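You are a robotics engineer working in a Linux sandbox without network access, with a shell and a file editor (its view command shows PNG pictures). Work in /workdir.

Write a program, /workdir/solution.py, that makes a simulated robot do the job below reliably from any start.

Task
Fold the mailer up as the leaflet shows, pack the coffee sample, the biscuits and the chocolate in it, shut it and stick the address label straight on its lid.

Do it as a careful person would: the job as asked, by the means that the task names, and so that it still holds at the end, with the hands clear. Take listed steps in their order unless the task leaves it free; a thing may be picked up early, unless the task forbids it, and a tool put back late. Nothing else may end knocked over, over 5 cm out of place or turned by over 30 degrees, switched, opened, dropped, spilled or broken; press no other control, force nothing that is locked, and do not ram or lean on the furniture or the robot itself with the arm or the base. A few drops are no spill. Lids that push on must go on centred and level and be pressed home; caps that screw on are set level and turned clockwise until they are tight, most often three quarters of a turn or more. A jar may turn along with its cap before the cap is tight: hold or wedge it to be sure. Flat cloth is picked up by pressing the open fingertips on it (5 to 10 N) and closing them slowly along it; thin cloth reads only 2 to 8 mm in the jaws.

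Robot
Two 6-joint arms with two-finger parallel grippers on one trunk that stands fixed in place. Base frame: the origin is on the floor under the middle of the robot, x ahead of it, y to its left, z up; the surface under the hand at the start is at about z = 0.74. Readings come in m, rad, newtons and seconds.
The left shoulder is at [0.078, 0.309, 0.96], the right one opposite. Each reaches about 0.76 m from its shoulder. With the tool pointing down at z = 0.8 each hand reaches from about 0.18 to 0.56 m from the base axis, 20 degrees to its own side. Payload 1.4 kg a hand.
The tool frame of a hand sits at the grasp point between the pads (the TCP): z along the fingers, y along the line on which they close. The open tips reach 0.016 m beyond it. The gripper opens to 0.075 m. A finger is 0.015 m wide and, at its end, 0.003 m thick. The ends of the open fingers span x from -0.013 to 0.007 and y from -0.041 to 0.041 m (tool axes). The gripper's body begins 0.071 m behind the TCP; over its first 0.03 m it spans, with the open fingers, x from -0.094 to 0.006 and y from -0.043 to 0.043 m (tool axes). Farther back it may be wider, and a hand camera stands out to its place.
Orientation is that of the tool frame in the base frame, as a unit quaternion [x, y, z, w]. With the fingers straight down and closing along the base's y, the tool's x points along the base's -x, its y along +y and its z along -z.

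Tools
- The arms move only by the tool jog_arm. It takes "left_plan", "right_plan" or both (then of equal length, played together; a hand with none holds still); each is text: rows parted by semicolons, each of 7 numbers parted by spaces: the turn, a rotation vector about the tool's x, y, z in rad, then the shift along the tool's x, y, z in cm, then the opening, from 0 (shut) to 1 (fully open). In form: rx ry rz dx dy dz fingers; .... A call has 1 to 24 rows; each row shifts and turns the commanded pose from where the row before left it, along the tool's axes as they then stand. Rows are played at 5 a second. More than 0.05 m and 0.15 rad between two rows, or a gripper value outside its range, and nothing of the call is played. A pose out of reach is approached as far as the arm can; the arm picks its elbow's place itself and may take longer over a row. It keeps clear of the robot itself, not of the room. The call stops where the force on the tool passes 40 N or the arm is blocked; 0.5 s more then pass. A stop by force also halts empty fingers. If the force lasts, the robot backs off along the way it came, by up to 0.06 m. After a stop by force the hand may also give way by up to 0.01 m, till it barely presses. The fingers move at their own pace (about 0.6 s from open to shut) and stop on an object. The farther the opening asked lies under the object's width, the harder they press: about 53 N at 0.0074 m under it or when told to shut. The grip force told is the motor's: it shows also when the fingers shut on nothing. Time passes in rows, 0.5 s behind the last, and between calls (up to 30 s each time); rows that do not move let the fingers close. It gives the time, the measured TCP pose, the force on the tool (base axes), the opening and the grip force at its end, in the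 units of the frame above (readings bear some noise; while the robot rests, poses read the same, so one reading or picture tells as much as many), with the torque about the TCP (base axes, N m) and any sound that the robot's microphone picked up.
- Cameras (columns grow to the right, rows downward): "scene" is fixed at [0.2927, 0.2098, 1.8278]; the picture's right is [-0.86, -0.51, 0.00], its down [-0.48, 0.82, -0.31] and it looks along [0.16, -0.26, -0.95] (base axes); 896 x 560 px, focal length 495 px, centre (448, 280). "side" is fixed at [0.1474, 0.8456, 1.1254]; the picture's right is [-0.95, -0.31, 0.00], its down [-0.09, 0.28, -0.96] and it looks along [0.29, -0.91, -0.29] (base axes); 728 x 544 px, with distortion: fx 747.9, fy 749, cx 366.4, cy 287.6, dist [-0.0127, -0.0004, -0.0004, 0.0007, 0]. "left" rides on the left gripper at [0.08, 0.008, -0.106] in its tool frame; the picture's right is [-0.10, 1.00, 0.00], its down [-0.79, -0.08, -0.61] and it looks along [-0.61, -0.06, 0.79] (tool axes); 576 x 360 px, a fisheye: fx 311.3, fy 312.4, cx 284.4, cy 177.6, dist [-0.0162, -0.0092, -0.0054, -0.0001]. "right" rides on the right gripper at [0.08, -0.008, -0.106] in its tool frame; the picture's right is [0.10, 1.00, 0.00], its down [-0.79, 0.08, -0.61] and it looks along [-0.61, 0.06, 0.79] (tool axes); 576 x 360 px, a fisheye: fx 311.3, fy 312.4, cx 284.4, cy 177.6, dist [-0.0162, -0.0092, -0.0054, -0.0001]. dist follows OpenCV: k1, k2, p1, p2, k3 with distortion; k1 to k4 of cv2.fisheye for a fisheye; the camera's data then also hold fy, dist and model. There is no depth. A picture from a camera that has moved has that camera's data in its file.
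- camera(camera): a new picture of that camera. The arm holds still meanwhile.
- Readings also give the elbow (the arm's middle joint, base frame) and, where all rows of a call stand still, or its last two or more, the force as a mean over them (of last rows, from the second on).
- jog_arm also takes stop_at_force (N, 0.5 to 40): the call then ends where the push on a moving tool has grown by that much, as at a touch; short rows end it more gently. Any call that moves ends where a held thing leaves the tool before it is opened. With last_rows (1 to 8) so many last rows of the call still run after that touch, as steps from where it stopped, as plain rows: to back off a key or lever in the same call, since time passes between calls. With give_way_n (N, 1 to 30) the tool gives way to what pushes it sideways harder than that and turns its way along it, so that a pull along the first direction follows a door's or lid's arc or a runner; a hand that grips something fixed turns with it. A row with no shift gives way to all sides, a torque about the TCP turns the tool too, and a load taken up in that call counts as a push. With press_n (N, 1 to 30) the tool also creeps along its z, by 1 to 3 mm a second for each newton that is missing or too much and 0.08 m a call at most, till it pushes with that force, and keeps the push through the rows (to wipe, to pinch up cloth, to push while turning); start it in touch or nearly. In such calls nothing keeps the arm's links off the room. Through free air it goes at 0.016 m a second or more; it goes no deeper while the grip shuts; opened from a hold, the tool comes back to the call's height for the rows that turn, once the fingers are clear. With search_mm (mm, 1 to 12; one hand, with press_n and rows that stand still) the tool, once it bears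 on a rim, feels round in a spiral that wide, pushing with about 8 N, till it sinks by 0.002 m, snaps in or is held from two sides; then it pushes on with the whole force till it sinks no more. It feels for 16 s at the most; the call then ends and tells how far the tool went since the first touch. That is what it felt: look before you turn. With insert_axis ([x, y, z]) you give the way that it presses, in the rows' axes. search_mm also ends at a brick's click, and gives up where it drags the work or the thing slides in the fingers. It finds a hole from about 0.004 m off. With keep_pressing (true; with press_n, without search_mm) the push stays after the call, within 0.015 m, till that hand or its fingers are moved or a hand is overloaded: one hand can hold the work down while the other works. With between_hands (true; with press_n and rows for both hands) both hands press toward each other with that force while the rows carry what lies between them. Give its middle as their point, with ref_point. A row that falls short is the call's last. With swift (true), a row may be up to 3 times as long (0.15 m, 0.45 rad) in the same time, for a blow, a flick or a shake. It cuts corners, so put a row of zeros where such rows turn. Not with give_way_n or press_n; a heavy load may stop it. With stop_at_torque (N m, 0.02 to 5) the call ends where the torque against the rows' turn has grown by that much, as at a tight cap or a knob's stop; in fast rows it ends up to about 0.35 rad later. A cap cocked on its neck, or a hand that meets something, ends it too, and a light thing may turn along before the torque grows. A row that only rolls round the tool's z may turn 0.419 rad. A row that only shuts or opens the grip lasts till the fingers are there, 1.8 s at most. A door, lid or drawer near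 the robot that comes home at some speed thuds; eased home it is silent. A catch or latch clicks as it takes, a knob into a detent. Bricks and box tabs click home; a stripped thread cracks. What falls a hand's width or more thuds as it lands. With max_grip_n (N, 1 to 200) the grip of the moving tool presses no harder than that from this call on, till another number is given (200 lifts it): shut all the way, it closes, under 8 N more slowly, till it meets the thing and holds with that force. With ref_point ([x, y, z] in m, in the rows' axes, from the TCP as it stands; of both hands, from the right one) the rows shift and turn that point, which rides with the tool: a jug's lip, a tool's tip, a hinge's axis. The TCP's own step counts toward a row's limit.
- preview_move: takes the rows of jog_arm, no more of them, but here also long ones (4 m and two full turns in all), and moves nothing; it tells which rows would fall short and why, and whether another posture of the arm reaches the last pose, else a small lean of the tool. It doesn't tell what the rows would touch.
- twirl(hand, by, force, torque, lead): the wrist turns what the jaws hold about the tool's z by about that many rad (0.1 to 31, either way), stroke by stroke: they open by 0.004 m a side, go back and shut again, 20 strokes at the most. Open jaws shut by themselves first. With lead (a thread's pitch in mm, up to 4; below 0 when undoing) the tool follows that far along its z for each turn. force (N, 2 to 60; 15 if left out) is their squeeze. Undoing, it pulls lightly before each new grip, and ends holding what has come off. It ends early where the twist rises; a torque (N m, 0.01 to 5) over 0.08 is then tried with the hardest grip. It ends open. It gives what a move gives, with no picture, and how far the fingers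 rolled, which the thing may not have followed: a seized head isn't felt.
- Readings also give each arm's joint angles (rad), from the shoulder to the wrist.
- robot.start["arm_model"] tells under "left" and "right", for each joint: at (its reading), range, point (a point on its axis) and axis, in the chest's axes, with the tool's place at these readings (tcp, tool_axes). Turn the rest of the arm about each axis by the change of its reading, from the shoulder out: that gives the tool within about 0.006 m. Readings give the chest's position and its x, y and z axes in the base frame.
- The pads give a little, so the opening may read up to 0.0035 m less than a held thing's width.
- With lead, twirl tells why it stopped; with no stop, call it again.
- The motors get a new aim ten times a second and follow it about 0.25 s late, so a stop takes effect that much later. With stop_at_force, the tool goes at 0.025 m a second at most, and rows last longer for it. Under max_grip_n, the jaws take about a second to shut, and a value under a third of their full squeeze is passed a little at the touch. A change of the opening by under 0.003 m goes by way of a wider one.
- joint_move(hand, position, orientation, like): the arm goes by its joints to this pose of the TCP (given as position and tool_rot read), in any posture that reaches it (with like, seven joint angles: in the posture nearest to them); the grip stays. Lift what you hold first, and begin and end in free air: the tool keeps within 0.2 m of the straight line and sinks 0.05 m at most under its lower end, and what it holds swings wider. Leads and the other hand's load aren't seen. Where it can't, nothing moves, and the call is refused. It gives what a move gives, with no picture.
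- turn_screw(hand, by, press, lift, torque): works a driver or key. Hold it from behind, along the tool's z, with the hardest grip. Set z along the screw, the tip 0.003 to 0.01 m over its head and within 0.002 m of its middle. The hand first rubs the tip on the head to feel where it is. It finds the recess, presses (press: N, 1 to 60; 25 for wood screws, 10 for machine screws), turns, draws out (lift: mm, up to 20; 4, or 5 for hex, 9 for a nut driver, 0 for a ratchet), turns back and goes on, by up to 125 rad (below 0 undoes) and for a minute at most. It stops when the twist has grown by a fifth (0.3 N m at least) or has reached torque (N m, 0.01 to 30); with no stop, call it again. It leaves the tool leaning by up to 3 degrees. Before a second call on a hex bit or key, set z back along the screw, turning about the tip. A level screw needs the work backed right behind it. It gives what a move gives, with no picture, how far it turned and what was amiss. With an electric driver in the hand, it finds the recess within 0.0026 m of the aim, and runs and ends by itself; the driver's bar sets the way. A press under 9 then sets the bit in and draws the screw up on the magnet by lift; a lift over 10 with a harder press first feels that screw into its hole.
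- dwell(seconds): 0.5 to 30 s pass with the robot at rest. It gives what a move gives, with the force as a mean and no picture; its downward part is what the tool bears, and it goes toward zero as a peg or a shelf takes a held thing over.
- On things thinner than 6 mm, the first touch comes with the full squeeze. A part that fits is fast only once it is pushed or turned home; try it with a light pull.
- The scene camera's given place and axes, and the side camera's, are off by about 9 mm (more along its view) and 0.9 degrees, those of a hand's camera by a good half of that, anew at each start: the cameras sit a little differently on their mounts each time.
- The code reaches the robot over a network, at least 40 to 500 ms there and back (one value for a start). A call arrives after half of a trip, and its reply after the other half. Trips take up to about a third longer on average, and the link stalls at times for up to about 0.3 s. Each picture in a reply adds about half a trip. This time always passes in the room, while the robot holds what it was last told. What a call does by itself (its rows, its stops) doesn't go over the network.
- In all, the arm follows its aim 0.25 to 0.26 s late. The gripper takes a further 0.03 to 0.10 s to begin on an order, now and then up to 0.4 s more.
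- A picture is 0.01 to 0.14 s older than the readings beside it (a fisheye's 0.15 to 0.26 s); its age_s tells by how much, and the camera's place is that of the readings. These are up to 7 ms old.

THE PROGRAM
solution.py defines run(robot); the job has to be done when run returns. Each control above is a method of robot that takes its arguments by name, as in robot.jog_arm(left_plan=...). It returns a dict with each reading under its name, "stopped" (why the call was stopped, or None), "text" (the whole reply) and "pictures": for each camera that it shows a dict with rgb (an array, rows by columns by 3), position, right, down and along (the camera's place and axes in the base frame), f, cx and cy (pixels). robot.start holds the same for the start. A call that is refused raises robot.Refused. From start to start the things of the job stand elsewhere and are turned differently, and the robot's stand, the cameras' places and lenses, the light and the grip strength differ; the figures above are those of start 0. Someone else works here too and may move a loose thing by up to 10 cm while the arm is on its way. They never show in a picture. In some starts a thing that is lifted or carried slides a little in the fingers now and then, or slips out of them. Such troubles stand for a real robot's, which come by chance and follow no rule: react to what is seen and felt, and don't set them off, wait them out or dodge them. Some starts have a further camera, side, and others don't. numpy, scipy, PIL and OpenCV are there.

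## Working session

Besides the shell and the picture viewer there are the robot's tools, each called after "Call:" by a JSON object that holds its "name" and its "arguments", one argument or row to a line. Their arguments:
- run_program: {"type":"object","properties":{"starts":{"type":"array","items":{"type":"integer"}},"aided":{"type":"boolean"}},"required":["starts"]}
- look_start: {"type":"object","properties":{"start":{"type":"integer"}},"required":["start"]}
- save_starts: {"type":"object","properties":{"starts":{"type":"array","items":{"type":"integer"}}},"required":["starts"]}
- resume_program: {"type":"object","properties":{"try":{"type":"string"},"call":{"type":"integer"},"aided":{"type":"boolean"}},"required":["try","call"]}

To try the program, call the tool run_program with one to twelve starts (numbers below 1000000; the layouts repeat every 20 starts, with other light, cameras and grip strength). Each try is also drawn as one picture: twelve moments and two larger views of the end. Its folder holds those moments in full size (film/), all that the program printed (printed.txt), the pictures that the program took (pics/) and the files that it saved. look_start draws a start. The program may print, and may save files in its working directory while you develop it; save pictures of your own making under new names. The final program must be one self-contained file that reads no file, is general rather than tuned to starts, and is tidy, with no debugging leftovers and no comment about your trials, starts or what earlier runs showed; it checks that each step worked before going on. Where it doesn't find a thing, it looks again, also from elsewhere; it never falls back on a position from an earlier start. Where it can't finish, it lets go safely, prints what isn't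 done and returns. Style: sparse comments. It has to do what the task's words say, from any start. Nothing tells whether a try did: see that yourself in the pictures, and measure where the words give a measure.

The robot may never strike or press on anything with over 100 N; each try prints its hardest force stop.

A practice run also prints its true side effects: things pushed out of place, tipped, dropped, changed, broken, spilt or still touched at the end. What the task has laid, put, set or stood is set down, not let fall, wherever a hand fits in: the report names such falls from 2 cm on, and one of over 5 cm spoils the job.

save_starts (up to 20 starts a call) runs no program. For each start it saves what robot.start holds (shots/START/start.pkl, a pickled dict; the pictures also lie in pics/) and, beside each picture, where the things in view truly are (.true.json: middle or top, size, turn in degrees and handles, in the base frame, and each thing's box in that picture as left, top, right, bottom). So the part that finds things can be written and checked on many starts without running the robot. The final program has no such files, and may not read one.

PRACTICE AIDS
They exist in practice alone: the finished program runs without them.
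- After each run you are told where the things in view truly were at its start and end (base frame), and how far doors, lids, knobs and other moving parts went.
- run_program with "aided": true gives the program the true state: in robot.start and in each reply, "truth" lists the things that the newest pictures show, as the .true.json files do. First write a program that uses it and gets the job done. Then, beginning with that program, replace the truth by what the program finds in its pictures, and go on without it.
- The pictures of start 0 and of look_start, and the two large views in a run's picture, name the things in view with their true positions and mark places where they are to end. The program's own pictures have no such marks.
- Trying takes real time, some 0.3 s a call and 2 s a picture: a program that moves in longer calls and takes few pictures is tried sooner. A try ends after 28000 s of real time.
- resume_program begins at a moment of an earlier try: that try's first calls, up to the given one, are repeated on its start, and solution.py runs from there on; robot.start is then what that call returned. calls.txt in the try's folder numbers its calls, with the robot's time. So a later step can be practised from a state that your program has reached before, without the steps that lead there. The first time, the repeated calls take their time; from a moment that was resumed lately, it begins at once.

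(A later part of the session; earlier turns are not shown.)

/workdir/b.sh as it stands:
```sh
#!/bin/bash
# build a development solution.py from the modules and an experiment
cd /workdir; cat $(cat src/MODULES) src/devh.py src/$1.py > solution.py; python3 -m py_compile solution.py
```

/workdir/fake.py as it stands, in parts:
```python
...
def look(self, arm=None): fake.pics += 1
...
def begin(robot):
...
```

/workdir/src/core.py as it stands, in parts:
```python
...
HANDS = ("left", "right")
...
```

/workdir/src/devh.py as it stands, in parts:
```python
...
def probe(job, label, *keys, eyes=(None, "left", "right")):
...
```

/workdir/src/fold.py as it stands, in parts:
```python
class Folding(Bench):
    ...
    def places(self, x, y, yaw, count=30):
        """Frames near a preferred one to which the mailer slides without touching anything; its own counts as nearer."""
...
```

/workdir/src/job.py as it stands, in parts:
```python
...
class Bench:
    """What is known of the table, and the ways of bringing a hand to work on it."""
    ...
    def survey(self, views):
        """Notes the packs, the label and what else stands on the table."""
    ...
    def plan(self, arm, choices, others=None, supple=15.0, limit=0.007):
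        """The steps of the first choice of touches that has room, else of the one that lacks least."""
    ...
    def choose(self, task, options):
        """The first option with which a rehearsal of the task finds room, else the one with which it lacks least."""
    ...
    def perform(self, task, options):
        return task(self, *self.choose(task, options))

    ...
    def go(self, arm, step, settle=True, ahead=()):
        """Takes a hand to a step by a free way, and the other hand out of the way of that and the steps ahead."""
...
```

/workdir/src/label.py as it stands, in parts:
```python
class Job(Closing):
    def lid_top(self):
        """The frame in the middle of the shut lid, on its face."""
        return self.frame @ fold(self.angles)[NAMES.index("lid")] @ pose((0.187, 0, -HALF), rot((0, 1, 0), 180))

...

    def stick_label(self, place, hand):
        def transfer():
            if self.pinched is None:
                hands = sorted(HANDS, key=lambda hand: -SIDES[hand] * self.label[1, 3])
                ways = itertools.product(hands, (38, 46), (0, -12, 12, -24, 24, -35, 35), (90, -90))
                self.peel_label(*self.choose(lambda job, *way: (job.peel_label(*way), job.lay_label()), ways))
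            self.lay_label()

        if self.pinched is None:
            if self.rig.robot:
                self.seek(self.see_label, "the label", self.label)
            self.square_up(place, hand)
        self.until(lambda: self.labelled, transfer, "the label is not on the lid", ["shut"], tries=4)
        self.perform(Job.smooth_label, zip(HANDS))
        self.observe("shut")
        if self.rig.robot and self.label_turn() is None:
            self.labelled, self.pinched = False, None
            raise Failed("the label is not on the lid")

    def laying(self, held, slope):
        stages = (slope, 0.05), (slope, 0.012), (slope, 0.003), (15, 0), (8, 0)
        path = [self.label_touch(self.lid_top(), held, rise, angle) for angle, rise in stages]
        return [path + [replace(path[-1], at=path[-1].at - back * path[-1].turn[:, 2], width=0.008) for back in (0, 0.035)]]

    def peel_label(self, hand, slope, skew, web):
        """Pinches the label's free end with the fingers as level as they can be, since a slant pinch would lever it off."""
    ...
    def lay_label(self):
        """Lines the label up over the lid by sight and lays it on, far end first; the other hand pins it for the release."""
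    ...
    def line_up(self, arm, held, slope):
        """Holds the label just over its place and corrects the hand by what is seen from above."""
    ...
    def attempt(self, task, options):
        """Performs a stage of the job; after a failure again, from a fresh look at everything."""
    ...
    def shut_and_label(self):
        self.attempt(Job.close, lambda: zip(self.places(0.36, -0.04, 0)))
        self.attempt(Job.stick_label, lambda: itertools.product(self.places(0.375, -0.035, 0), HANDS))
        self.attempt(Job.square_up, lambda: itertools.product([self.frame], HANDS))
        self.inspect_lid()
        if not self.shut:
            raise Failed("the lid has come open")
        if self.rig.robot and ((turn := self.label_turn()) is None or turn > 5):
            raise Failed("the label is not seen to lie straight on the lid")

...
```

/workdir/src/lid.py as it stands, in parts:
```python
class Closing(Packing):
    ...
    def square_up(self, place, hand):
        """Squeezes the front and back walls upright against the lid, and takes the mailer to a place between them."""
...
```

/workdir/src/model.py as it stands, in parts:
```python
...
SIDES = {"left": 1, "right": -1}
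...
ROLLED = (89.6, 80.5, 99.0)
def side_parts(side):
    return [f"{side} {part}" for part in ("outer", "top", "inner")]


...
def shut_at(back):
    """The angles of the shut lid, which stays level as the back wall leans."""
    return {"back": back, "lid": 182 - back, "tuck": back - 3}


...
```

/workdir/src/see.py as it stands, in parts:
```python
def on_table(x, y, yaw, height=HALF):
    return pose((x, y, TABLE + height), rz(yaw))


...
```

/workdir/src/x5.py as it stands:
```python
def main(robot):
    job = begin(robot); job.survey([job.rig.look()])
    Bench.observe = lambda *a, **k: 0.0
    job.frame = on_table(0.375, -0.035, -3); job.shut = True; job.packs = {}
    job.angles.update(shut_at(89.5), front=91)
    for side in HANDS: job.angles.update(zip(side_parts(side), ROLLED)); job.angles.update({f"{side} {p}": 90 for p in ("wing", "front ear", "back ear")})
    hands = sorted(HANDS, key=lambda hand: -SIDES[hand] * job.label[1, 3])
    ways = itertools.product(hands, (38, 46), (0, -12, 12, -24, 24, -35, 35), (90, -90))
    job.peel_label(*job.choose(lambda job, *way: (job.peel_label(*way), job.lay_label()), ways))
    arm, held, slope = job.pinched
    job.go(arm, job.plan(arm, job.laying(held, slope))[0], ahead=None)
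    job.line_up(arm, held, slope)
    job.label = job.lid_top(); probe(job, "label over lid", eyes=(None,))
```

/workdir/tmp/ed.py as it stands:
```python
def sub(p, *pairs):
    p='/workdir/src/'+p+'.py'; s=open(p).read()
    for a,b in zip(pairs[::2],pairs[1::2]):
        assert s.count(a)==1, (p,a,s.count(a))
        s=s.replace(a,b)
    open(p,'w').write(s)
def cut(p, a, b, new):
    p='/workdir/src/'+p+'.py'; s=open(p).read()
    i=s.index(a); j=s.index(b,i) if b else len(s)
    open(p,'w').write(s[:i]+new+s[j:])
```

```bash
cd /workdir && cat src/fold.py
```

```text
class Folding(Bench):
    def room(self):
        """A function that gives the gap between the mailer, in a frame, and the other things."""
        rim = rim_points(fold(self.angles))[::2]
        things = [BEAM_BLOCK, *self.things.values(), *(cuboid(n, T, PACKS[n], 0) for n, T in self.packs.items() if n not in self.stowed)]
        return lambda T: block_gaps(things, apply(T, rim)).min()

    def places(self, x, y, yaw, count=30):
        """Frames near a preferred one to which the mailer slides without touching anything; its own counts as nearer."""
        room = self.room()
        frames = [on_table(x + 0.02 * i, y + 0.025 * j, yaw + 9 * k) for i in range(-3, 5) for j in range(-6, 7) for k in range(-3, 4)]
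        frames = sorted(frames + [self.frame], key=lambda T: distance(T, on_table(x, y, yaw)) - 0.03 * (T is self.frame))
        need = min(0.008, room(self.frame) - 0.002)
        free = (T for T in frames if T is self.frame or room(T) > 0.012 and all(room(blend(self.frame, T, s / 8)) > need for s in range(1, 8)))
        return itertools.islice(free, count)

    def rolled(self, side):
        return self.angles[f"{side} inner"] > 85

    def take_side(self, hand, side, place=None, **to):
        """Grips a side's finished wall, or else its back ear; then slides the mailer to a place, or turns the ear to new angles."""
        arm, name, point = self.rig.arms[hand], f"{side} back ear", (90, SIDES[side] * 119, 0)
        end = {**self.angles, **to}
        sweep = end["back"] - end["floor"] - self.angles["back"] + self.angles["floor"]

        def touches(lean):
            turn, at = tool(0, lean), self.on(name, point)
            above = at - 0.04 * turn[:, 2]
            if self.rolled(side):
                at = vec(0.0012 * lean - 0.032, SIDES[side] * 0.0897, 0.042)
                above = at + 0.048 * UP
            path = [self.touch(p, turn, width=0.04) for p in (above, at)]
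            if not to:
                return path + [self.touch(at, turn, frame=blend(self.frame, place, s), without=(name, *side_parts(side))) for s in (0.33, 0.67, 1)]
            for share in np.linspace(0, 1, 7)[1:]:
                angles = {k: self.angles[k] + share * (to[k] - self.angles[k]) for k in to}
                path.append(self.touch(self.on(name, point, angles), tool(0, lean + share * sweep), push=-7 * UP, angles=angles, without=(name,)))
            return path

        leans = np.clip(10, 3 - sweep, 52 - sweep) + vec(0, 4, -5, 8) if to else (52, 46, 40, 25) if self.rolled(side) else (10, 20, 0, 30, 40)
        if not self.rig.other(arm).holding:
            self.park(self.rig.other(arm))
        steps = self.approach(arm, lambda: map(touches, leans))
        self.pinch(arm, steps, *((0.006, 0.013) if self.rolled(side) else (0.001, 0.005)))
        self.take_over(arm)
        self.rig.move({arm: steps[1:]}, speed=0.06, spin=20, settle=not to)
        self.frame = self.frame if to else place
        self.angles.update(to)

    def lean_back(self, arm, to):
        """Lets the back wall, which a hand holds by an ear, lean back to an angle."""
        hinge, turns = self.frame @ pose((0.059, 0, 0)), np.linspace(0, self.angles["back"] - to, 5)
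        grasp, self.angles["back"] = inv(hinge) @ arm.goal, to
        self.rig.move({arm: [Step(hinge @ pose(0 * UP, rot((0, 1, 0), a)) @ grasp, -4 * UP) for a in turns[1:]]}, speed=0.06, spin=25)

    def let_go(self, *arms):
        """A back wall that sprang open by itself would throw the mailer over, so it is eased back first."""
        for arm in arms:
            if arm.leaving is not None and self.angles["back"] > 75 and not any(map(self.rolled, HANDS)):
                with contextlib.suppress(Failed):
                    self.lean_back(arm, 45.0)
        super().let_go(*arms)

    def take_over(self, arm, force=7):
        if self.rig.other(arm).holding:
            self.rig.move({arm: Step(arm.goal, -force * UP)})
            self.park(self.rig.other(arm))

    def handles(self, *rest):
        sides = [side for side in HANDS if self.rolled(side)] or [side for side in HANDS if self.angles[f"{side} back ear"] > 75]
        return [(hand, side, *rest) for hand, side in sorted(itertools.product(HANDS, sides), key=lambda h: h[0] != h[1])]

    def bring(self, place):
        def slide():
            self.let_go(*self.rig.arms.values())
            self.perform(Folding.take_side, self.handles(place))
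            self.let_go(*self.rig.arms.values())

        parts = ["floor", "back"] if self.may_tip() else ["back"] if self.locked else []
        self.until(lambda: distance(self.frame, place) < 0.012, slide, "the mailer could not be moved", parts)

    def fold_back_ear(self, hand, side):
        arm, name, s = self.rig.arms[hand], f"{side} back ear", SIDES[side]
        hinge, out, spots = vec(0.09, s * 0.09, 0), vec(0, s, 0), [(0.092, -s * v, 0.05) for v in (0.04, 0.02, 0.06)]
        self.turn_up([name], lambda: self.lift_edge(arm, name, hinge, out, 0.054, spots, 3.0),
                     lambda: self.fold_over(arm, name, hinge, out, 0.036 - 0.005 * (self.retry % 3), 0.054, spots, force=2.6))

    def turn_up(self, parts, lift, lay_over):
        name = parts[0]

        def act():
            if self.angles[name] < 12:
                lift()
                self.observe(*parts)
            if self.angles[name] >= 12:
                self.level()
                lay_over()

        self.until(lambda: self.angles[name] > 80, act, f"the {name} flap does not stand", parts, tries=5)

    def level(self):
        """Sets the mailer on its floor again if the lid's weight has tipped it back."""
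        if self.angles["floor"] > 8:
            self.perform(lambda job, hand, side: job.take_side(hand, side, floor=0), self.handles())
            self.let_go(*self.rig.arms.values())
            self.observe("floor", "back")

    def fold_back(self, place):
        self.bring(place)
        for side in HANDS:
            self.fold_back_ear(side, side)
        self.clear()
        ways = list(itertools.product((0, 0.03, 0.05), HANDS))
        self.until(lambda: self.angles["back"] > 36, lambda: self.perform(Folding.swing_back_wall, ways), "the back wall does not stand", ["back", "lid"])

    def swing_back_wall(self, onward, hand):
        """Turns the back wall up by its ears, hand over hand; half way, the mailer can slide on to where the lid lay."""
        arm, other = self.rig.arms[hand], self.rig.arms[opposite(hand)]
        if self.angles["back"] < 33 or onward:
            self.take_side(other.name, other.name, back=50, floor=0)
            if onward:
                shift, held = pose((onward, 0, 0)), other.goal
                if self.room()(shift @ self.frame) < 0.008:
                    raise Failed("the mailer has no room")
                self.rig.move({other: [Step(held, -4 * UP), Step(shift @ held, -4 * UP), Step(shift @ held, -7 * UP)]}, speed=0.05)
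                self.frame, self.lack = shift @ self.frame, max(self.lack, 0.003)
            self.observe("back", hands=[hand])
        self.take_side(hand, hand, back=97, floor=0)
        self.rig.wait(1)
        self.let_go(arm)

    def fold_front(self, place, hand):
        self.bring(place)
        arm, s, ears = self.rig.arms[hand], SIDES[hand], [f"{side} front ear" for side in (hand, opposite(hand))]
        spots = [(0.034, -s * v, 0.028) for v in (0.04, 0.05, 0.03)]

        def lay_over():
            self.fold_over(arm, "front", vec(-0.059, s * 0.05, 0), vec(-1, 0, 0), 0.053, 0.07, spots, 3.0, 18, 3.0, 35, (s * 90, -s * 15))
            self.angles.update(dict.fromkeys(ears, -42.0))

        self.turn_up(["front", "floor", "back", *ears], lambda: self.raise_front(arm), lay_over)
        for name, side in zip(ears, (hand, opposite(hand))):
            self.until(lambda: self.angles[name] > 72, lambda: self.sweep_ear(side), f"the {name} is not folded in", [name, "front"])
        self.clear()
        self.observe("floor", "back")

    def edge_touch(self, arm, name, point, angles, aside, back=0.0, **options):
        """A pinch on the front wall or the tuck flap from its free edge, with the hand leant toward its own side."""
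        turn = fold({**self.angles, **angles})[NAMES.index(name), :3, :3] @ rot((0, point[0], 0), 90) @ tool(-arm.side * 90, aside)
        return self.touch(self.on(name, point, angles) - back * turn[:, 2], turn, angles=angles, **options)

    def raise_front(self, arm):
        """The other hand tips the mailer back, so that this one can pinch the front wall and bend it up against the table."""
        other = self.rig.other(arm)
        if not other.holding or self.angles["floor"] < 20:
            self.let_go(other)
            self.take_side(other.name, other.name, floor=self.angles["back"] - 3)
            self.observe("floor")

        def touches(aside, slope):
            def at(floor, front, back=0, **options):
                return self.edge_touch(arm, "front", (-111, arm.side * 45, 0), dict(floor=floor, front=front), aside, back, **options)

            floor = self.angles["floor"]
            path = [replace(at(floor, slope - floor, back, width=0.045), blocks=self.blocks()) for back in (0.04, 0)]
            stages = [(share * floor, 60 + share * (slope - floor - 60), 3 - 3 * share) for share in (0.75, 0.5, 0.25, 0)]
            stages += [(0, 72, 5), (0, 84, 5), (0, 56, 2)]
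            return path + [at(a, b, push=-force * UP, without=("front",)) for a, b, force in stages] + [at(0, 56, 0.04, width=0.035, without=("front",))]

        steps = self.approach(arm, lambda: (touches(aside, slope) for slope in (46, 52) for aside in (15, 30, 0)))
        self.pinch(arm, steps)
        self.take_over(arm, 0)
        self.rig.move({arm: steps[1:-1]}, speed=0.07, spin=20)
        self.angles.update(floor=0.0, front=42.0)
        self.let_go(arm)

    def webs(self, arm, out):
        """The two headings of the webs for closing along a direction, the easier first."""
        return sorted(heading(out) + vec(90, -90), key=lambda web: abs(wrap(web - self.outward(arm))))

    def lift_edge(self, arm, name, hinge, out, radius, spots, lift, to=55):
        """Raises a flat panel by pressing a corner of one pad against its free edge and following its arc."""
        axis, edge, force, width = np.cross(out, UP), hinge + radius * out, 4 + lift, 0.045

        def touches(web, tilt):
            turn = tool(web, 8, heading(-out)) @ rot((0, 1, 0), tilt)
            turn = rz(4 * np.sign(tilt * turn[:, 0] @ axis)) @ turn
            how = dict(turn=turn, tip=pad(turn, width, out) - vec(0.0055 * np.sign(tilt), 0, 0), width=width)
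            path = [self.touch(edge + 0.007 * out + z * UP, speed=0.04, **how) for z in (0.025, 0.005)]
            how.update(without=(name,))
            for off, down, inward, speed in ((6, 5, 0, 0.006), (6, 2, 0, 0.01), (-3, 2, 3, 0.006), (-3, 9, 3, 0.01),
                                             (-1, 5, force + 1, 0.003), (0, 0, force, 0.001)):
                path.append(self.touch(edge + off / 1000 * out, push=-down * UP - inward * out, speed=speed, **how))
            for a in np.linspace(0, to, 6)[1:]:
                R = rot(axis, a)
                push = R @ (min(a / 20, 1) * lift * UP - force * out)
                path.append(self.touch(hinge + radius * R @ out, push=push, speed=0.015, angles={name: a}, **how))
            return path + [self.touch(hinge + radius * R @ out + 0.02 * out, angles={name: 0.5 * to}, **how)]

        steps = self.work(arm, lambda: (touches(web, tilt) for tilt in (-4, -14, 6, -24, 16, -34) for web in self.webs(arm, out)), spots)
        self.rig.move({arm: steps}, speed=0.08)
        self.angles[name] = 0.5 * to - 4

    def fold_over(self, arm, name, hinge, out, radius, edge, spots, force, press=6, seconds=0.5, lean=40, late=(0, 0)):
        """Gets under a raised panel, lays it right over and presses the crease; late is a roll and a lean aside on the way."""
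        axis, start = np.cross(out, UP), self.angles[name]

        def touches(web):
            def turn(a):
                roll, aside = np.interp(a, (30, 110), (0, 1)) * vec(*late)
                return rot(-out, aside) @ tool(web + roll, np.interp(a, (35, 135), (lean, 12)), heading(-out))

            def along(a, push=0, shown=None):
                R = rot(axis, a)
                at = hinge + R @ (radius * out - 0.004 * UP)
                return self.touch(at, turn(a), push=R @ UP * push, angles={name: shown or a}, give=(15, 20, 30), without=(name,))

            near, low = np.cos(np.radians(start)), max(0, edge * np.sin(np.radians(start)) - 0.022)
            way = (edge * near + 0.014, low + 0.03), (edge * near + 0.011, low + 0.006), (radius * near + 0.008, 0.6 * low + 0.005)
            path = [self.touch(hinge + r * out + z * UP, turn(0), give=(15, 20, 30), without=(name,) * (k == 2)) for k, (r, z) in enumerate(way)]
            path += [along(max(a, start), force) for a in (20, 45, 65, 85, 110)]
            path += [replace(along(a), push=self.frame[:3, :3] @ (-force * out - down * UP)) for a, down in ((130, 1), (150, 3), (165, 6), (172, press))]
            return path + [along(a, 0, max(a, 95)) for a in (150, 120, 90, 70)]

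        steps = self.work(arm, lambda: map(touches, self.webs(arm, out)), spots)
        self.rig.move({arm: steps[:-4]}, speed=0.07, spin=30)
        st(arm, self.frame, "over")
        self.rig.wait(seconds)
        self.rig.move({arm: steps[-4:]}, speed=0.1, spin=30)
        self.angles[name] = 95.0

    def sweep_ear(self, side, to=153):
        """Swings a front ear of the standing wall inward with the closed fingers."""
        arm, name, s = self.rig.arms[side], f"{side} front ear", SIDES[side]

        def along(a, off=6, height=14, force=0.0, shown=None):
            angles = {"front": min(self.angles["front"], 92), name: a}
            at, face = (self.on(name, (-59 - height, s * 132, z - off), angles) for z in (0, 1))
            turn = tool(s * np.interp(a, (0, 170), (45, 0)), np.interp(a, (0, 90, 170), (32, 18, 0)), -s * min(a, 90) * 0.7)
            return self.touch(at, turn, give=(15, 20, 50), push=force * unit(face - at), angles={**angles, name: shown or a})

        def touches():
            now = self.angles[name]
            path = [along(now, off=18, height=height) for height in (85, 14)]
            path += [along(a, force=2) for a in np.linspace(now + 10, to, 9)]
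            return [path + [along(a, shown=max(a, 88)) for a in (140, 110, 80)] + [along(80, off=12, height=85, shown=88)]]

        steps = self.work(arm, touches, [(u, -s * v, 0.06) for u in (0.01, 0.025) for v in (0.035, 0.045)], 18)
        self.rig.move({arm: steps[:-4]}, speed=0.07, spin=30)
        self.rig.wait(0.5)
        self.rig.move({arm: steps[-4:]}, speed=0.1, spin=30)
        self.angles[name] = 88.0

    def fold_side(self, place, side):
        """One hand holds the mailer by its far side while the other rolls this side's walls in over the ears."""
        far = opposite(side)
        other = self.rig.arms[far]

        def act():
            if other.holding and distance(self.frame, place) > 0.025:
                self.clear()
                self.observe(*["floor", "back"] * self.may_tip())
            if not other.holding and self.rolled(far):
                self.take_side(far, far, place)
            elif not other.holding:
                self.level()
                self.bring(place)
                self.level()
                self.take_side(far, far, back=89)
            self.rig.move({other: Step(other.goal, -7 * UP)})
            self.observe("back", side)
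            # A lid that stands quite upright has its wing in the way of the rising wall.
            if not self.locked and self.angles["back"] > (upright := 84 if self.retry else 87) + 1:
                self.lean_back(other, upright)
                self.rig.move({other: Step(other.goal, -7 * UP)})
            if not self.locked and self.retry % 3 != 1:
                self.right_front(self.rig.arms[side])
            if self.roll_of(side)[0] < 35:
                self.raise_side(side)
                self.observe("back", side)
            if self.roll_of(side)[0] >= 35:
                self.roll_side(side)

        def done():
            if not self.rolled(side):
                self.locked.discard(side)
            return side in self.locked

        self.until(done, act, f"the {side} wall is not locked", [side], 6, other)
        self.angles.update({f"{side} front ear": 90.0, f"{side} back ear": 90.0})
        self.clear()
        self.observe("back", "front", "lid")

    def wall_touches(self, arm, name, stages, aside, lean, v=0, frame=None):
        """Closed fingers outside the front or back wall, at (height, distance, wall angle, force) in turn."""
        s = 1 if name == "back" else -1
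        turn = rot((0, s, 0), lean) @ tool(-arm.side * 90, aside)
        return [self.touch(self.on(name, (s * (113 + up), v, -off), {name: angle}), turn, give=(0, 10, 15), push=(-s * force, 0, 0),
                           without=(name, "lid", "tuck") * (off < 9), frame=frame) for up, off, angle, force in stages]

    def right_front(self, arm):
        """Pushes the front wall quite upright, since the ears of a leaning wall stand too high for the sides to roll over."""
        now = min(self.angles["front"], 86)
        stages = (27, 25, now, 0), (2, 12, now, 0), (2, 4, 88, 1), (2, 3, 93, 3), (2, 14, now, 0)
        steps = self.plan(arm, (self.wall_touches(arm, "front", stages, aside, lean, arm.side * 35) for lean in (20, 12, 30, 5) for aside in (30, 40, 20, 48)))
        self.go(arm, steps[0])
        self.rig.move({arm: steps[1:]}, speed=0.04)
        self.angles["front"] = 90.0

    def roll_of(self, side):
        outer, top, inner = (self.angles[name] for name in side_parts(side))
        return outer, top + inner

    def side_touch(self, side, outer, roll, radius, off, aside, width, finger, force=0.0, give=(10, 12, 0), shift=(0, 0), free=False, lean=20, u=-5, part=2):
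        """A pad's end (finger 1: the inner one) at a place on a side's inner wall, or on its outer one (part 0)."""
        s, parts = SIDES[side], side_parts(side)
        angles = dict(zip(parts, (outer, min(0.8 * roll, 90), roll - min(0.8 * roll, 90))))
        p, face = (self.on(parts[part], 1000 * PANELS[parts[part]][1] + (u, s * radius, z - off), angles) for z in (0, 1))
        swing, inward = rot((1, 0, 0), -s * aside), vec(0, -s, 0)
        turn = swing @ tool(0, lean)
        at = p - (shift[0] * swing @ UP + shift[1] * inward) / 1000
        return self.touch(at, turn, pad(turn, width, finger * inward), width, give, force * unit(face - p), angles=angles, without=() if free else parts)

    def raise_side(self, side, tilt=12):
        """The other hand tilts the mailer so that a finger gets under this side's edge and can bend it up and over."""
        arm, s, flat = self.rig.arms[side], SIDES[side], self.frame
        other, (start, bent) = self.rig.other(arm), self.roll_of(side)
        pivot, grasp = vec(0, -s * 0.0932, -HALF), inv(flat) @ other.goal
        path, holds = [], []
        for outer, roll, shift, share in ((0, 0, (-12, 18), 1), (0, 0, (28, 16), 1), (0, 0, (28, 0), 1),
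                                          (13, 10, (28, -2), 0.5), (31, 10, (28, -2), 0), (max(35, 50 - start), 10, (28, -2), 0)):
            self.frame = flat @ pose(pivot, rot((1, 0, 0), s * share * tilt)) @ pose(-pivot)
            path.append(self.side_touch(side, start + outer, bent + roll, 68, 0, 22 + share * tilt, 0.055, -1, roll / 10, shift=shift, free=shift[1] > 0))
            holds.append((self.frame, Step(self.frame @ grasp, other.push)))
        self.frame = flat
        for outer, roll, aside, force in ((68, 15, 15, 1.5), (80, 15, 10, 1.5), (91, 25, 10, 1.5), (91, 55, 18, 1.5), (91, 88, 22, 1.5),
                                          (88, 60, 18, 0), (70, 48, 14, 0), (50, 40, 12, 0)):
            path.append(self.side_touch(side, outer, max(roll, bent), 40, 2, aside, 0.045, -1, force))
        path.append(self.side_touch(side, 48, 40, 95, 8, 12, 0.045, -1))
        steps = self.plan(arm, [path], [holds[0][1], holds[-1][1]])
        self.rig.move({other: holds[0][1]}, speed=0.05, spin=12, settle=True)
        try:
            self.frame = holds[0][0]
            self.go(arm, steps[0])
        finally:
            self.frame = flat
        self.rig.move({arm: steps[1:3]}, speed=0.05)
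        self.rig.move({arm: steps[3:5], other: [hold for _, hold in holds[3:5]]}, speed=0.05, spin=12)
        self.rig.move({arm: steps[5:-4]}, speed=0.06)
        self.rig.move({arm: steps[-4:]}, speed=0.08)
        self.angles.update(zip(side_parts(side), (50, 44, 2)))

    def roll_side(self, side):
        """One finger rolls the inner wall over while the other backs the outer wall; the palm then seats the tabs."""
        rig, arm, (start, bent) = self.rig, self.rig.arms[side], self.roll_of(side)

        def touches(lean):
            how = dict(lean=lean, u=1.2 * lean - 29)
            if bent > 160:
                path = [self.side_touch(side, start, bent, radius, 14, 0, 0.04, 1, **how) for radius in (-15, 40)]
            elif bent > 85:
                path = [self.side_touch(side, outer, bent, radius, off, 40, OPEN, -1, part=0, free=off > 5, **how)
                        for outer, radius, off in ((start, 90, 14), (start, 55, 14), (start, 55, 3), (start / 2 + 46, 55, 2), (92, 55, 2))]
            else:
                path = [self.side_touch(side, start, bent, radius, 25, 15, 0.07, 1, free=True, **how) for radius in (85, 42)]
                for outer, roll, off in ((start + 5, bent, 4.5), (75, bent + 5, 4.5), (91, 60, 3.5), (91, 80, 2), (91, 100, 2)):
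                    path.append(self.side_touch(side, max(outer, start), max(roll, bent), 45, off, 15, 0.07, 1, 1.5, (6, 6, 0), **how))
            for roll, radius, width, aside in ((115, 47, 0.06, 10), (135, 50, 0.05, 5), (152, 50, 0.038, 0), (168, 48, 0.025, 0), (180, 46, 0.014, 0)):
                if roll > min(bent, 175) - 15:
                    how["lean"] = np.interp(roll, (100, 168), (lean, 40))
                    path.append(self.side_touch(side, 90, roll, radius, 2, aside, width, 1, 2, (0, 0, 0), **how))
            return path + [replace(path[-1], at=path[-1].at - 0.013 * UP, push=-16 * UP, blocks=[TABLE_BLOCK])]

        *steps, seated = self.approach(arm, lambda: map(touches, (36, 30)))
        rig.heard, above = "", steps[-1].pose
        rig.move({arm: steps}, speed=0.05, spin=30)
        for squeeze, force in ((5, 12), (3, 16), (9, 20), (18, 18), (4, 20), (10, 21)):
            rig.set_width(arm, 0, squeeze)
            rig.move({arm: [Step(seated.pose, -force / 2 * UP), Step(seated.pose, -force * UP)]}, speed=0.015)
            st(arm, self.frame, "seat " + str(rig.heard.count("click")))
            rig.move({arm: seated.pose})
            if rig.robot is None or rig.heard.count("click") >= 2:
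                break
            rig.set_width(arm, 0.015)
            rig.move({arm: above}, speed=0.04, settle=force >= 20)
            if rig.heard.count("click") >= 2:
                break
        locked = rig.robot is None or "click" in rig.heard
        rig.set_width(arm, 0.03 if locked else 0.07)
        rig.move({arm: pose(0.06 * UP) @ above}, speed=0.1)
        self.angles.update(zip(side_parts(side), ROLLED if locked else (51, 45, 62)))
        if locked:
            self.locked.add(side)
            self.angles.update(front=86, back=85)
        self.park(arm)
```

```bash
cd /workdir && cat src/lid.py; cat fake.py; nproc
```

```text
class Closing(Packing):
    def close(self, place):
        if self.angles["lid"] < 35:
            self.bring(place)
            for side in HANDS:
                name = f"{side} wing"
                self.until(lambda: self.angles[name] > 88, lambda: self.fold_wing(side), f"the {name} is not folded in", [name, "lid", "tuck"], tries=4)
            self.clear()
            self.until(lambda: self.angles["tuck"] > 38, lambda: self.perform(Closing.bend_tuck, zip(HANDS)), "the tuck flap is not bent", ["lid", "tuck"])
        self.until(self.is_shut, lambda: self.perform(Closing.shut_lid, zip(HANDS)), "the lid is not shut", ["lid", "tuck", "back"])

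    def is_shut(self):
        if not self.shut and self.angles["lid"] > 35:
            self.inspect_lid()
        return self.shut

    def inspect_lid(self):
        """Looks from the side whether any card stands above the mailer's walls."""
        arm = self.rig.left
        poses = ([self.touch((-0.03, v, z), tool(-75, 20), width=OPEN, give=(10, 10, 20))] for z in (0.15, 0.19) for v in (0.2, 0.16))
        self.go(arm, self.plan(arm, poses, [])[0], settle=False)
        self.observe(hands=[arm.name])
        self.shut = self.rig.robot is None or card_above(self.views[1], self.frame) < 0.12
        if self.shut:
            self.angles.update(shut_at(np.clip(self.angles["back"], 83, 90)))
        self.observe("lid", "tuck", hands=[arm.name])
        self.park(arm)

    def take_tuck(self, arm, bends=(None,)):
        """Pinches the tuck flap from above. Returns the steps that turn it about its crease and back, if that is asked."""
        def touches(aside, to):
            lid, now = self.angles["lid"], self.angles["tuck"]

            def at(angles, back=0, **options):
                return self.edge_touch(arm, "tuck", (270, arm.side * 10, 0), angles, aside, back, **options)

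            path = [at({}, back, width=0.04) for back in (0.07, 0)]
            if to is None:
                return path
            for share in np.linspace(0, 1, 6):
                angles = {"lid": lid - (to - 87) * share, "tuck": now + share * (to - now)}
                path.append(at(angles, push=-5 * fold({**self.angles, **angles})[NAMES.index("lid"), :3, 0], without=("tuck",)))
            return path + [at({"lid": lid, "tuck": 0.5 * to}, back, without=("tuck",)) for back in (0.07, 0)]

        steps = self.approach(arm, lambda: (touches(aside, to) for to in bends for aside in (35, 45, 55)))
        self.pinch(arm, steps)
        return steps[1:]

    def fold_wing(self, side):
        """While the other hand steadies the lid, one finger swings the wing round toward the second, behind the lid."""
        arm, name, s = self.rig.arms[side], f"{side} wing", SIDES[side]
        other = self.rig.other(arm)
        if not other.holding:
            self.let_go(arm)
            self.take_tuck(other)
            self.rig.move({other: Step(other.goal, -5 * UP)})
            self.observe("lid")

        def touches(lean):
            now = self.angles[name]
            turn = rot((0, -1, 0), self.angles["back"] + self.angles["lid"] - 90) @ tool(-s * 90, lean)

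            def along(a, radius, off, width, force=0.0):
                at, face = (self.on(name, (186, s * (81.5 + radius), z - off), {name: a}) for z in (0, 1))
                return self.touch(at, turn, pad(turn, width, vec(-1, 0, 0)), width, push=force * unit(face - at),
                                  angles={name: a}, without=(name,) * bool(force))

            path = [along(now, radius, 22, 0.055) for radius in (80, 45)]
            for a, radius, off, width in ((10, 45, 5, 0.055), (35, 45, 4, 0.055), (60, 44, 3, 0.06), (85, 40, 2, 0.06), (100, 37, 2, 0.058),
                                          (115, 34, 2, 0.05), (135, 31, 2, 0.04), (155, 24, 2, 0.022), (172, 17, 2, 0.008)):
                if a > now:
                    path.append(along(a, radius, off, width, 2.0 if a < 150 else 0.1))
            return path

        self.rig.move({arm: self.approach(arm, lambda: map(touches, (60, 54, 66, 48)))}, speed=0.05, spin=30)
        self.rig.set_width(arm, 0.005 if self.angles[name] < 45 else 0)
        st(arm, self.frame, "wing")
        self.rig.move({arm: [Step(pose(-0.008 * self.frame[:3, 0]) @ arm.goal, width=0.04, speed=0.02)]})
        self.rig.move({arm: arm.goal @ pose((0, 0, -0.06))}, speed=0.08)
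        self.angles[name] = 96.0

    def bend_tuck(self, hand):
        arm = self.rig.arms[hand]
        steps = self.take_tuck(arm, (103, 96, 90))
        self.rig.move({arm: steps[:-2]}, speed=0.06, spin=30)
        self.rig.wait(2)
        self.rig.move({arm: steps[-1]}, speed=0.06, spin=30)
        self.angles["tuck"] = 1.05 * self.planned[-1].angles["tuck"]
        self.let_go(arm)

    def shut_lid(self, hand):
        """One finger draws the lid down by its tuck flap and steers that in; the other then presses it home."""
        arm, back = self.rig.arms[hand], self.angles["back"]
        other, upright = self.rig.other(arm), 90 - back

        def touches(aside):
            def on(name, u, off, lid, tuck, lean, width, force):
                angles = {"lid": upright + lid, "tuck": tuck}
                at, face = (self.on(name, (u, 0, z - off), angles) for z in (0, 1))
                turn = rot((0, -1, 0), lean) @ tool(-arm.side * 90, np.interp(lid, (0, 58), (aside, aside / 3)))
                tip = pad(turn, width, vec(-1 if name == "tuck" else 1, 0, 0)) + vec(0.005, 0, 0)
                return self.touch(at, turn, tip, width, push=force * unit(face - at), angles=angles, without=("tuck", "lid") * bool(force))

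            start, now = self.angles["lid"] - upright, self.angles["tuck"]
            path = [on("tuck", 287, off, start, now, 0, 0.058, 0) for off in (30, 10)]
            # The lid gives way as the flap bends, but must leave the flap's edge above the front wall.
            for onward, most, tuck, off, lean, force in ((17, 68, now + 6, 4, 0, 0.3), (32, 68, now + 14, 3, 0, 0.7), (47, 62, 79, 2, 2, 1.4),
                                                         (53, 54, 100, 2, 2, 2.4), (59, 53, 114, 2, 4, 3)):
                path.append(on("tuck", 287, off, min(start + onward, most), tuck, lean, 0.058, force))
            path += [on("tuck", 286, 2, 61, 114, 12, 0.058, 3), on("tuck", 284, 2, 69, 110, 19, 0.058, 3)]
            for lid, lean, width, force in ((74, 14, 0.058, 3), (77, 9, 0.063, 3), (81, 3, 0.069, 3), (86, -5, OPEN, 4), (92, -8, OPEN, 8)):
                path.append(on("lid", 124 + 850 * width, 1.5, lid, 90, lean, width, force))
            return path + [on("lid", 186, 85, 90, 90, 0, OPEN, 0)]

        steps = self.approach(arm, lambda: map(touches, (30, 40, 48)))
        self.angles.update(self.planned[4].angles)
        stages = (13, 25, back, 0), (-2, 12, back, 0), (-2, 4, back, 0)
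        stop = self.plan(other, (self.wall_touches(other, "back", stages, aside, lean) for lean in (20, 12) for aside in (40, 48, 30)), steps[3:])
        self.rig.move({arm: steps[:4]}, speed=0.05, spin=30)
        self.go(other, stop[0], ahead=None)
        self.rig.move({other: stop[1:]}, speed=0.03)
        probe(self, "held", "lid", "tuck", eyes=(None,))
        self.rig.move({arm: steps[4:6]}, speed=0.04)
        self.rig.wait(1)
        probe(self, "bent", "lid", "tuck", "front", eyes=(None,))
        self.rig.move({arm: steps[6:8]}, speed=0.04)
        self.rig.wait(1)
        probe(self, "in", "lid", "tuck", eyes=(None,))
        self.rig.move({arm: steps[8:-1]}, speed=0.03, spin=15)
        probe(self, "home", "lid", "tuck", eyes=(None,))
        self.rig.wait(2)
        self.rig.move({other: stop[0]})
        self.rig.move({arm: steps[-1]})
        self.angles.update(lid=upright + 92, tuck=80)
        self.clear()

    def square_up(self, place, hand):
        """Squeezes the front and back walls upright against the lid, and takes the mailer to a place between them."""
        front = self.rig.arms[hand]
        back = self.rig.other(front)

        def squeeze(arm, name, frame, others):
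            now = min(self.angles[name], 87)
            stages = (27, 25, now, 0), (2, 12, now, 0), (2, 4, now, 0), (2, 2, 91, 4), (2, 2, 93, 8)
            choices = (self.wall_touches(arm, name, stages, aside, lean, frame=frame) for lean in (20, 12, 30) for aside in (40, 30, 48, 20))
            return self.plan(arm, choices, others)

        paths = {back: [], front: []}
        for frame, order in ((self.frame, 1), (place, -1)):
            behind = squeeze(back, "back", frame, [])
            paths[back] += behind[::order]
            paths[front] += squeeze(front, "front", frame, behind)[::order]
        self.go(back, paths[back][0], ahead=paths[back][1:])
        self.go(front, paths[front][0], ahead=None)
        for first, last, speed in ((1, 3, 0.04), (3, 5, 0.01), (5, 6, 0.025)):
            self.rig.move({arm: steps[first:last] for arm, steps in paths.items()}, speed=speed)
        self.frame = place
        self.rig.wait(2)
        self.rig.move({arm: steps[6:] for arm, steps in paths.items()}, speed=0.03)
        self.angles.update(shut_at(89.5), front=91)
        self.clear()
        self.observe("shut")
# kinematic stand-in for the robot, to check plans offline:  python3 fake.py [starts | r]
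import sys, pickle, os, json, glob, time, traceback, numpy as np, types
os.environ['OMP_NUM_THREADS']='1'
from scipy.spatial.transform import Rotation as Rot
os.chdir('/workdir/tmp')
sol = types.ModuleType('sol'); sys.modules['sol'] = sol
exec(compile(open(os.environ.get('SOL', '/workdir/solution.py')).read(), 'solution.py', 'exec'), sol.__dict__)
class Fake:
    Refused = RuntimeError
    def __init__(s, start):
        s.start = pickle.load(open(f'/workdir/shots/{start}/start.pkl', 'rb')); s.t = 0; s.calls = 0; s.pics = 0; s.truth = {}
        for f in glob.glob(f'/workdir/shots/{start}/pics/*.true.json'):
            j = json.load(open(f))
            for t in (j if isinstance(j, list) else j.get('things', j)): s.truth[t['name']] = t
    def reply(s):
        r = dict(stopped=None, text='click click'); s.calls += 1
        for h in sol.HANDS:
            T = s.rig.arms[h].aim
            r.update({h + '_position': T[:3, 3], h + '_tool_rot': Rot.from_matrix(T[:3, :3]).as_quat(), h + '_grip_width': s.rig.arms[h].grip * .075, h + '_force': np.zeros(3)})
        for a in s.rig.arms.values():
            if len(a.load): r[a.name + '_grip_width'] = 0.056
        return r
    def jog_arm(s, **kw):
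        for h in sol.HANDS:
            if h + '_plan' in kw:
                rows = np.array([r.split() for r in kw[h + '_plan'].split(';')], float)
                if np.linalg.norm(rows[:, :3], axis=1).max() > .15 or np.linalg.norm(rows[:, 3:6], axis=1).max() > 5: print('ROW TOO LONG')
        s.t += len(rows) / 5 + .6
        return s.reply()
    def preview_move(s, **kw): return dict(text='every row is in reach')
    def dwell(s, seconds): s.t += seconds; return s.reply()
sol.FAKE = True
sol.note = lambda *a: print(*[("%.2f" % x if isinstance(x, float) else x) for x in a], flush=True)
def look(self, arm=None): fake.pics += 1
def grip(self, arm, *a): self.set_width(arm, 0)
def see_pack(self, view, name, **kw):
    if name in self.known: self.packs[name] = self.known[name]
    return True
def see_label(self, view, **kw):
    self.label = self.known['label']; self.things["feeder"] = sol.cuboid("feeder", self.label @ sol.pose((0.041, 0, -0.0375)), sol.FEEDER, 0.012); return True
def seek_pack(self, name): pass
def stow_again(self, name):
    if self.lies_well(name): self.stowed.append(name)
    else: self.perform(sol.Packing.stow, [(name, hand, drawn) for drawn in (False, True) for hand in sol.HANDS])
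sol.Rig.look, sol.Rig.grip = look, grip
sol.Bench.see_label, sol.Packing.seek_pack = see_label, seek_pack
sol.Bench.see_pack = lambda *a, **k: True
sol.Job.see_held_label = lambda self, view, guess: guess
sol.card_above = lambda *a: 0
_sb = sol.Bench.see_board
sol.Bench.see_board = lambda self, view: view and _sb(self, view)
sol.Job.label_turn = lambda self: 0
_survey = sol.Bench.survey
sol.Bench.survey = lambda self, views: _survey(self, [v for v in views if v])
_resume = sol.resume
def resume(robot, run, name):
    job = _resume(robot, run, name); fake.rig = job.rig; job.known = {'label': job.label}; return job
sol.resume = resume
def begin(robot):
    rig = fake.rig = sol.Rig(robot); T = fake.truth
    rig.move({a: sol.Step(sol.parked(a), width=.075) for a in rig.arms.values()})
    job = sol.Job(rig, sol.on_table(*T['mailer']['centre'][:2], T['mailer']['yaw'] + 90))
    v = sol.View(fake.start['pictures']['scene']); v.hand = None; v.prepare(np.zeros((0, 4)))
    job.packs = {n: sol.pose(T[n]['centre'], sol.rz(T[n]['yaw'])) for n in sol.PACKS}
    off = sol.pose((job.packs['chocolate'][:3, 3] - sol.find_pack(v, 'chocolate', .748)[:3, 3]) * (1, 1, 0)); v.T = off @ v.T
    job.known = {'label': sol.pose(T['address label']['centre'], sol.rz(T['address label']['yaw'] + 90))}
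    job.survey([v])
    return job
sol.begin = begin
for n in sys.argv[1:] or [17]:
    fake = Fake(int(n)); t0 = time.time(); print('=== start', n)
    try: sol.main(fake)
    except sol.Failed as e: print('FAILED', e, [f.name for f in traceback.extract_tb(sys.exc_info()[2]) if f.name not in ('g','perform','choose')][2:])
    print('robot time %.0f s, %d calls, %d pics, cpu %.0f s' % (fake.t, fake.calls, fake.pics, time.time() - t0))
2
```

```bash
cd /workdir && python3 - <<'E'
import sys; sys.path.insert(0,'/workdir/tmp')
from ed import sub, cut
sub('label', '''    def stick_label(self, place, hand):''','''    def stick_label(self, place):''',
'''            self.square_up(place, hand)
''','''            self.perform(Job.square_up, itertools.product([place], HANDS))
''',
'''        self.attempt(Job.stick_label, lambda: itertools.product(self.places(0.375, -0.035, 0), HANDS))
''','''        self.attempt(Job.stick_label, lambda: zip(itertools.chain(*zip(*(self.places(0.375, -0.035, yaw, 6) for yaw in (0, 16, 32, -16))))))
''')
open('src/x5.py','w').write('''def main(robot):
    job = begin(robot); job.survey([job.rig.look()])
    Bench.observe = lambda *a, **k: 0.0
    job.shut = True; job.packs = {}
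    job.angles.update(shut_at(89.5), front=91)
    for side in HANDS: job.angles.update(zip(side_parts(side), ROLLED)); job.angles.update({f"{side} {p}": 90 for p in ("wing", "front ear", "back ear")})
    def way(job):
        hands = sorted(HANDS, key=lambda hand: -SIDES[hand] * job.label[1, 3])
        ways = itertools.product(hands, (38, 46), (0, -12, 12, -24, 24, -35, 35), (90, -90))
        return job.choose(lambda job, *way: (job.peel_label(*way), job.lay_label()), ways)
    def at(job, yaw):
        job.frame = on_table(0.375, -0.035, yaw); job.peel_label(*way(job)); job.lay_label()
    job.frame = on_table(0.375, -0.035, *job.choose(at, zip((0, 16, 32, -16))))
    job.peel_label(*way(job))
    arm, held, slope = job.pinched
    job.go(arm, job.plan(arm, job.laying(held, slope))[0], ahead=None)
    job.line_up(arm, held, slope)
    job.label = job.lid_top(); probe(job, "label over lid", eyes=(None,))
''')
E
./b.sh x5; (OMP_NUM_THREADS=1 python3 fake.py 2 3 6 16 > tmp/f1.txt 2>&1 &  OMP_NUM_THREADS=1 python3 fake.py 7 11 18 19 5 > tmp/f2.txt 2>&1; wait); cat tmp/f1.txt tmp/f2.txt | cut -c1-170
```

```text
=== start 2
 chose at 1 16 lack 0.2
 chose <lambda> 1 right 38 0 -90 lack 0.2
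   pitch 25.00
robot time 23 s, 9 calls, 3 pics, cpu 8 s
=== start 3
 chose at 0 0 lack 0.9
 chose <lambda> 9 right 38 24 -90 lack 2.7
   pitch 16.40
robot time 24 s, 9 calls, 3 pics, cpu 4 s
=== start 6
 chose at 0 0 lack 0.9
 chose <lambda> 9 right 38 24 -90 lack 2.7
   pitch 28.95
robot time 22 s, 8 calls, 3 pics, cpu 4 s
=== start 16
 chose at 0 0 lack 0.0
 chose <lambda> 0 right 38 0 90 lack 0.0
   pitch 32.00
robot time 22 s, 8 calls, 3 pics, cpu 3 s
=== start 7
 chose at 0 0 lack 1.0
 chose <lambda> 9 right 38 24 -90 lack 2.8
   pitch 22.71
robot time 23 s, 8 calls, 3 pics, cpu 4 s
=== start 11
 chose at 0 0 lack 0.9
 chose <lambda> 9 right 38 24 -90 lack 2.7
   pitch 10.95
robot time 25 s, 8 calls, 3 pics, cpu 4 s
=== start 18
 chose at 0 0 lack 0.0
 chose <lambda> 0 right 38 0 90 lack 0.0
   pitch 25.00
robot time 23 s, 8 calls, 3 pics, cpu 3 s
=== start 19
 chose at 0 0 lack 0.0
 chose <lambda> 0 right 38 0 90 lack 0.0
   pitch 25.00
robot time 21 s, 8 calls, 3 pics, cpu 3 s
=== start 5
 chose at 0 0 lack 0.0
 chose <lambda> 0 right 38 0 90 lack 0.0
   pitch 40.00
robot time 21 s, 8 calls, 3 pics, cpu 3 s
```

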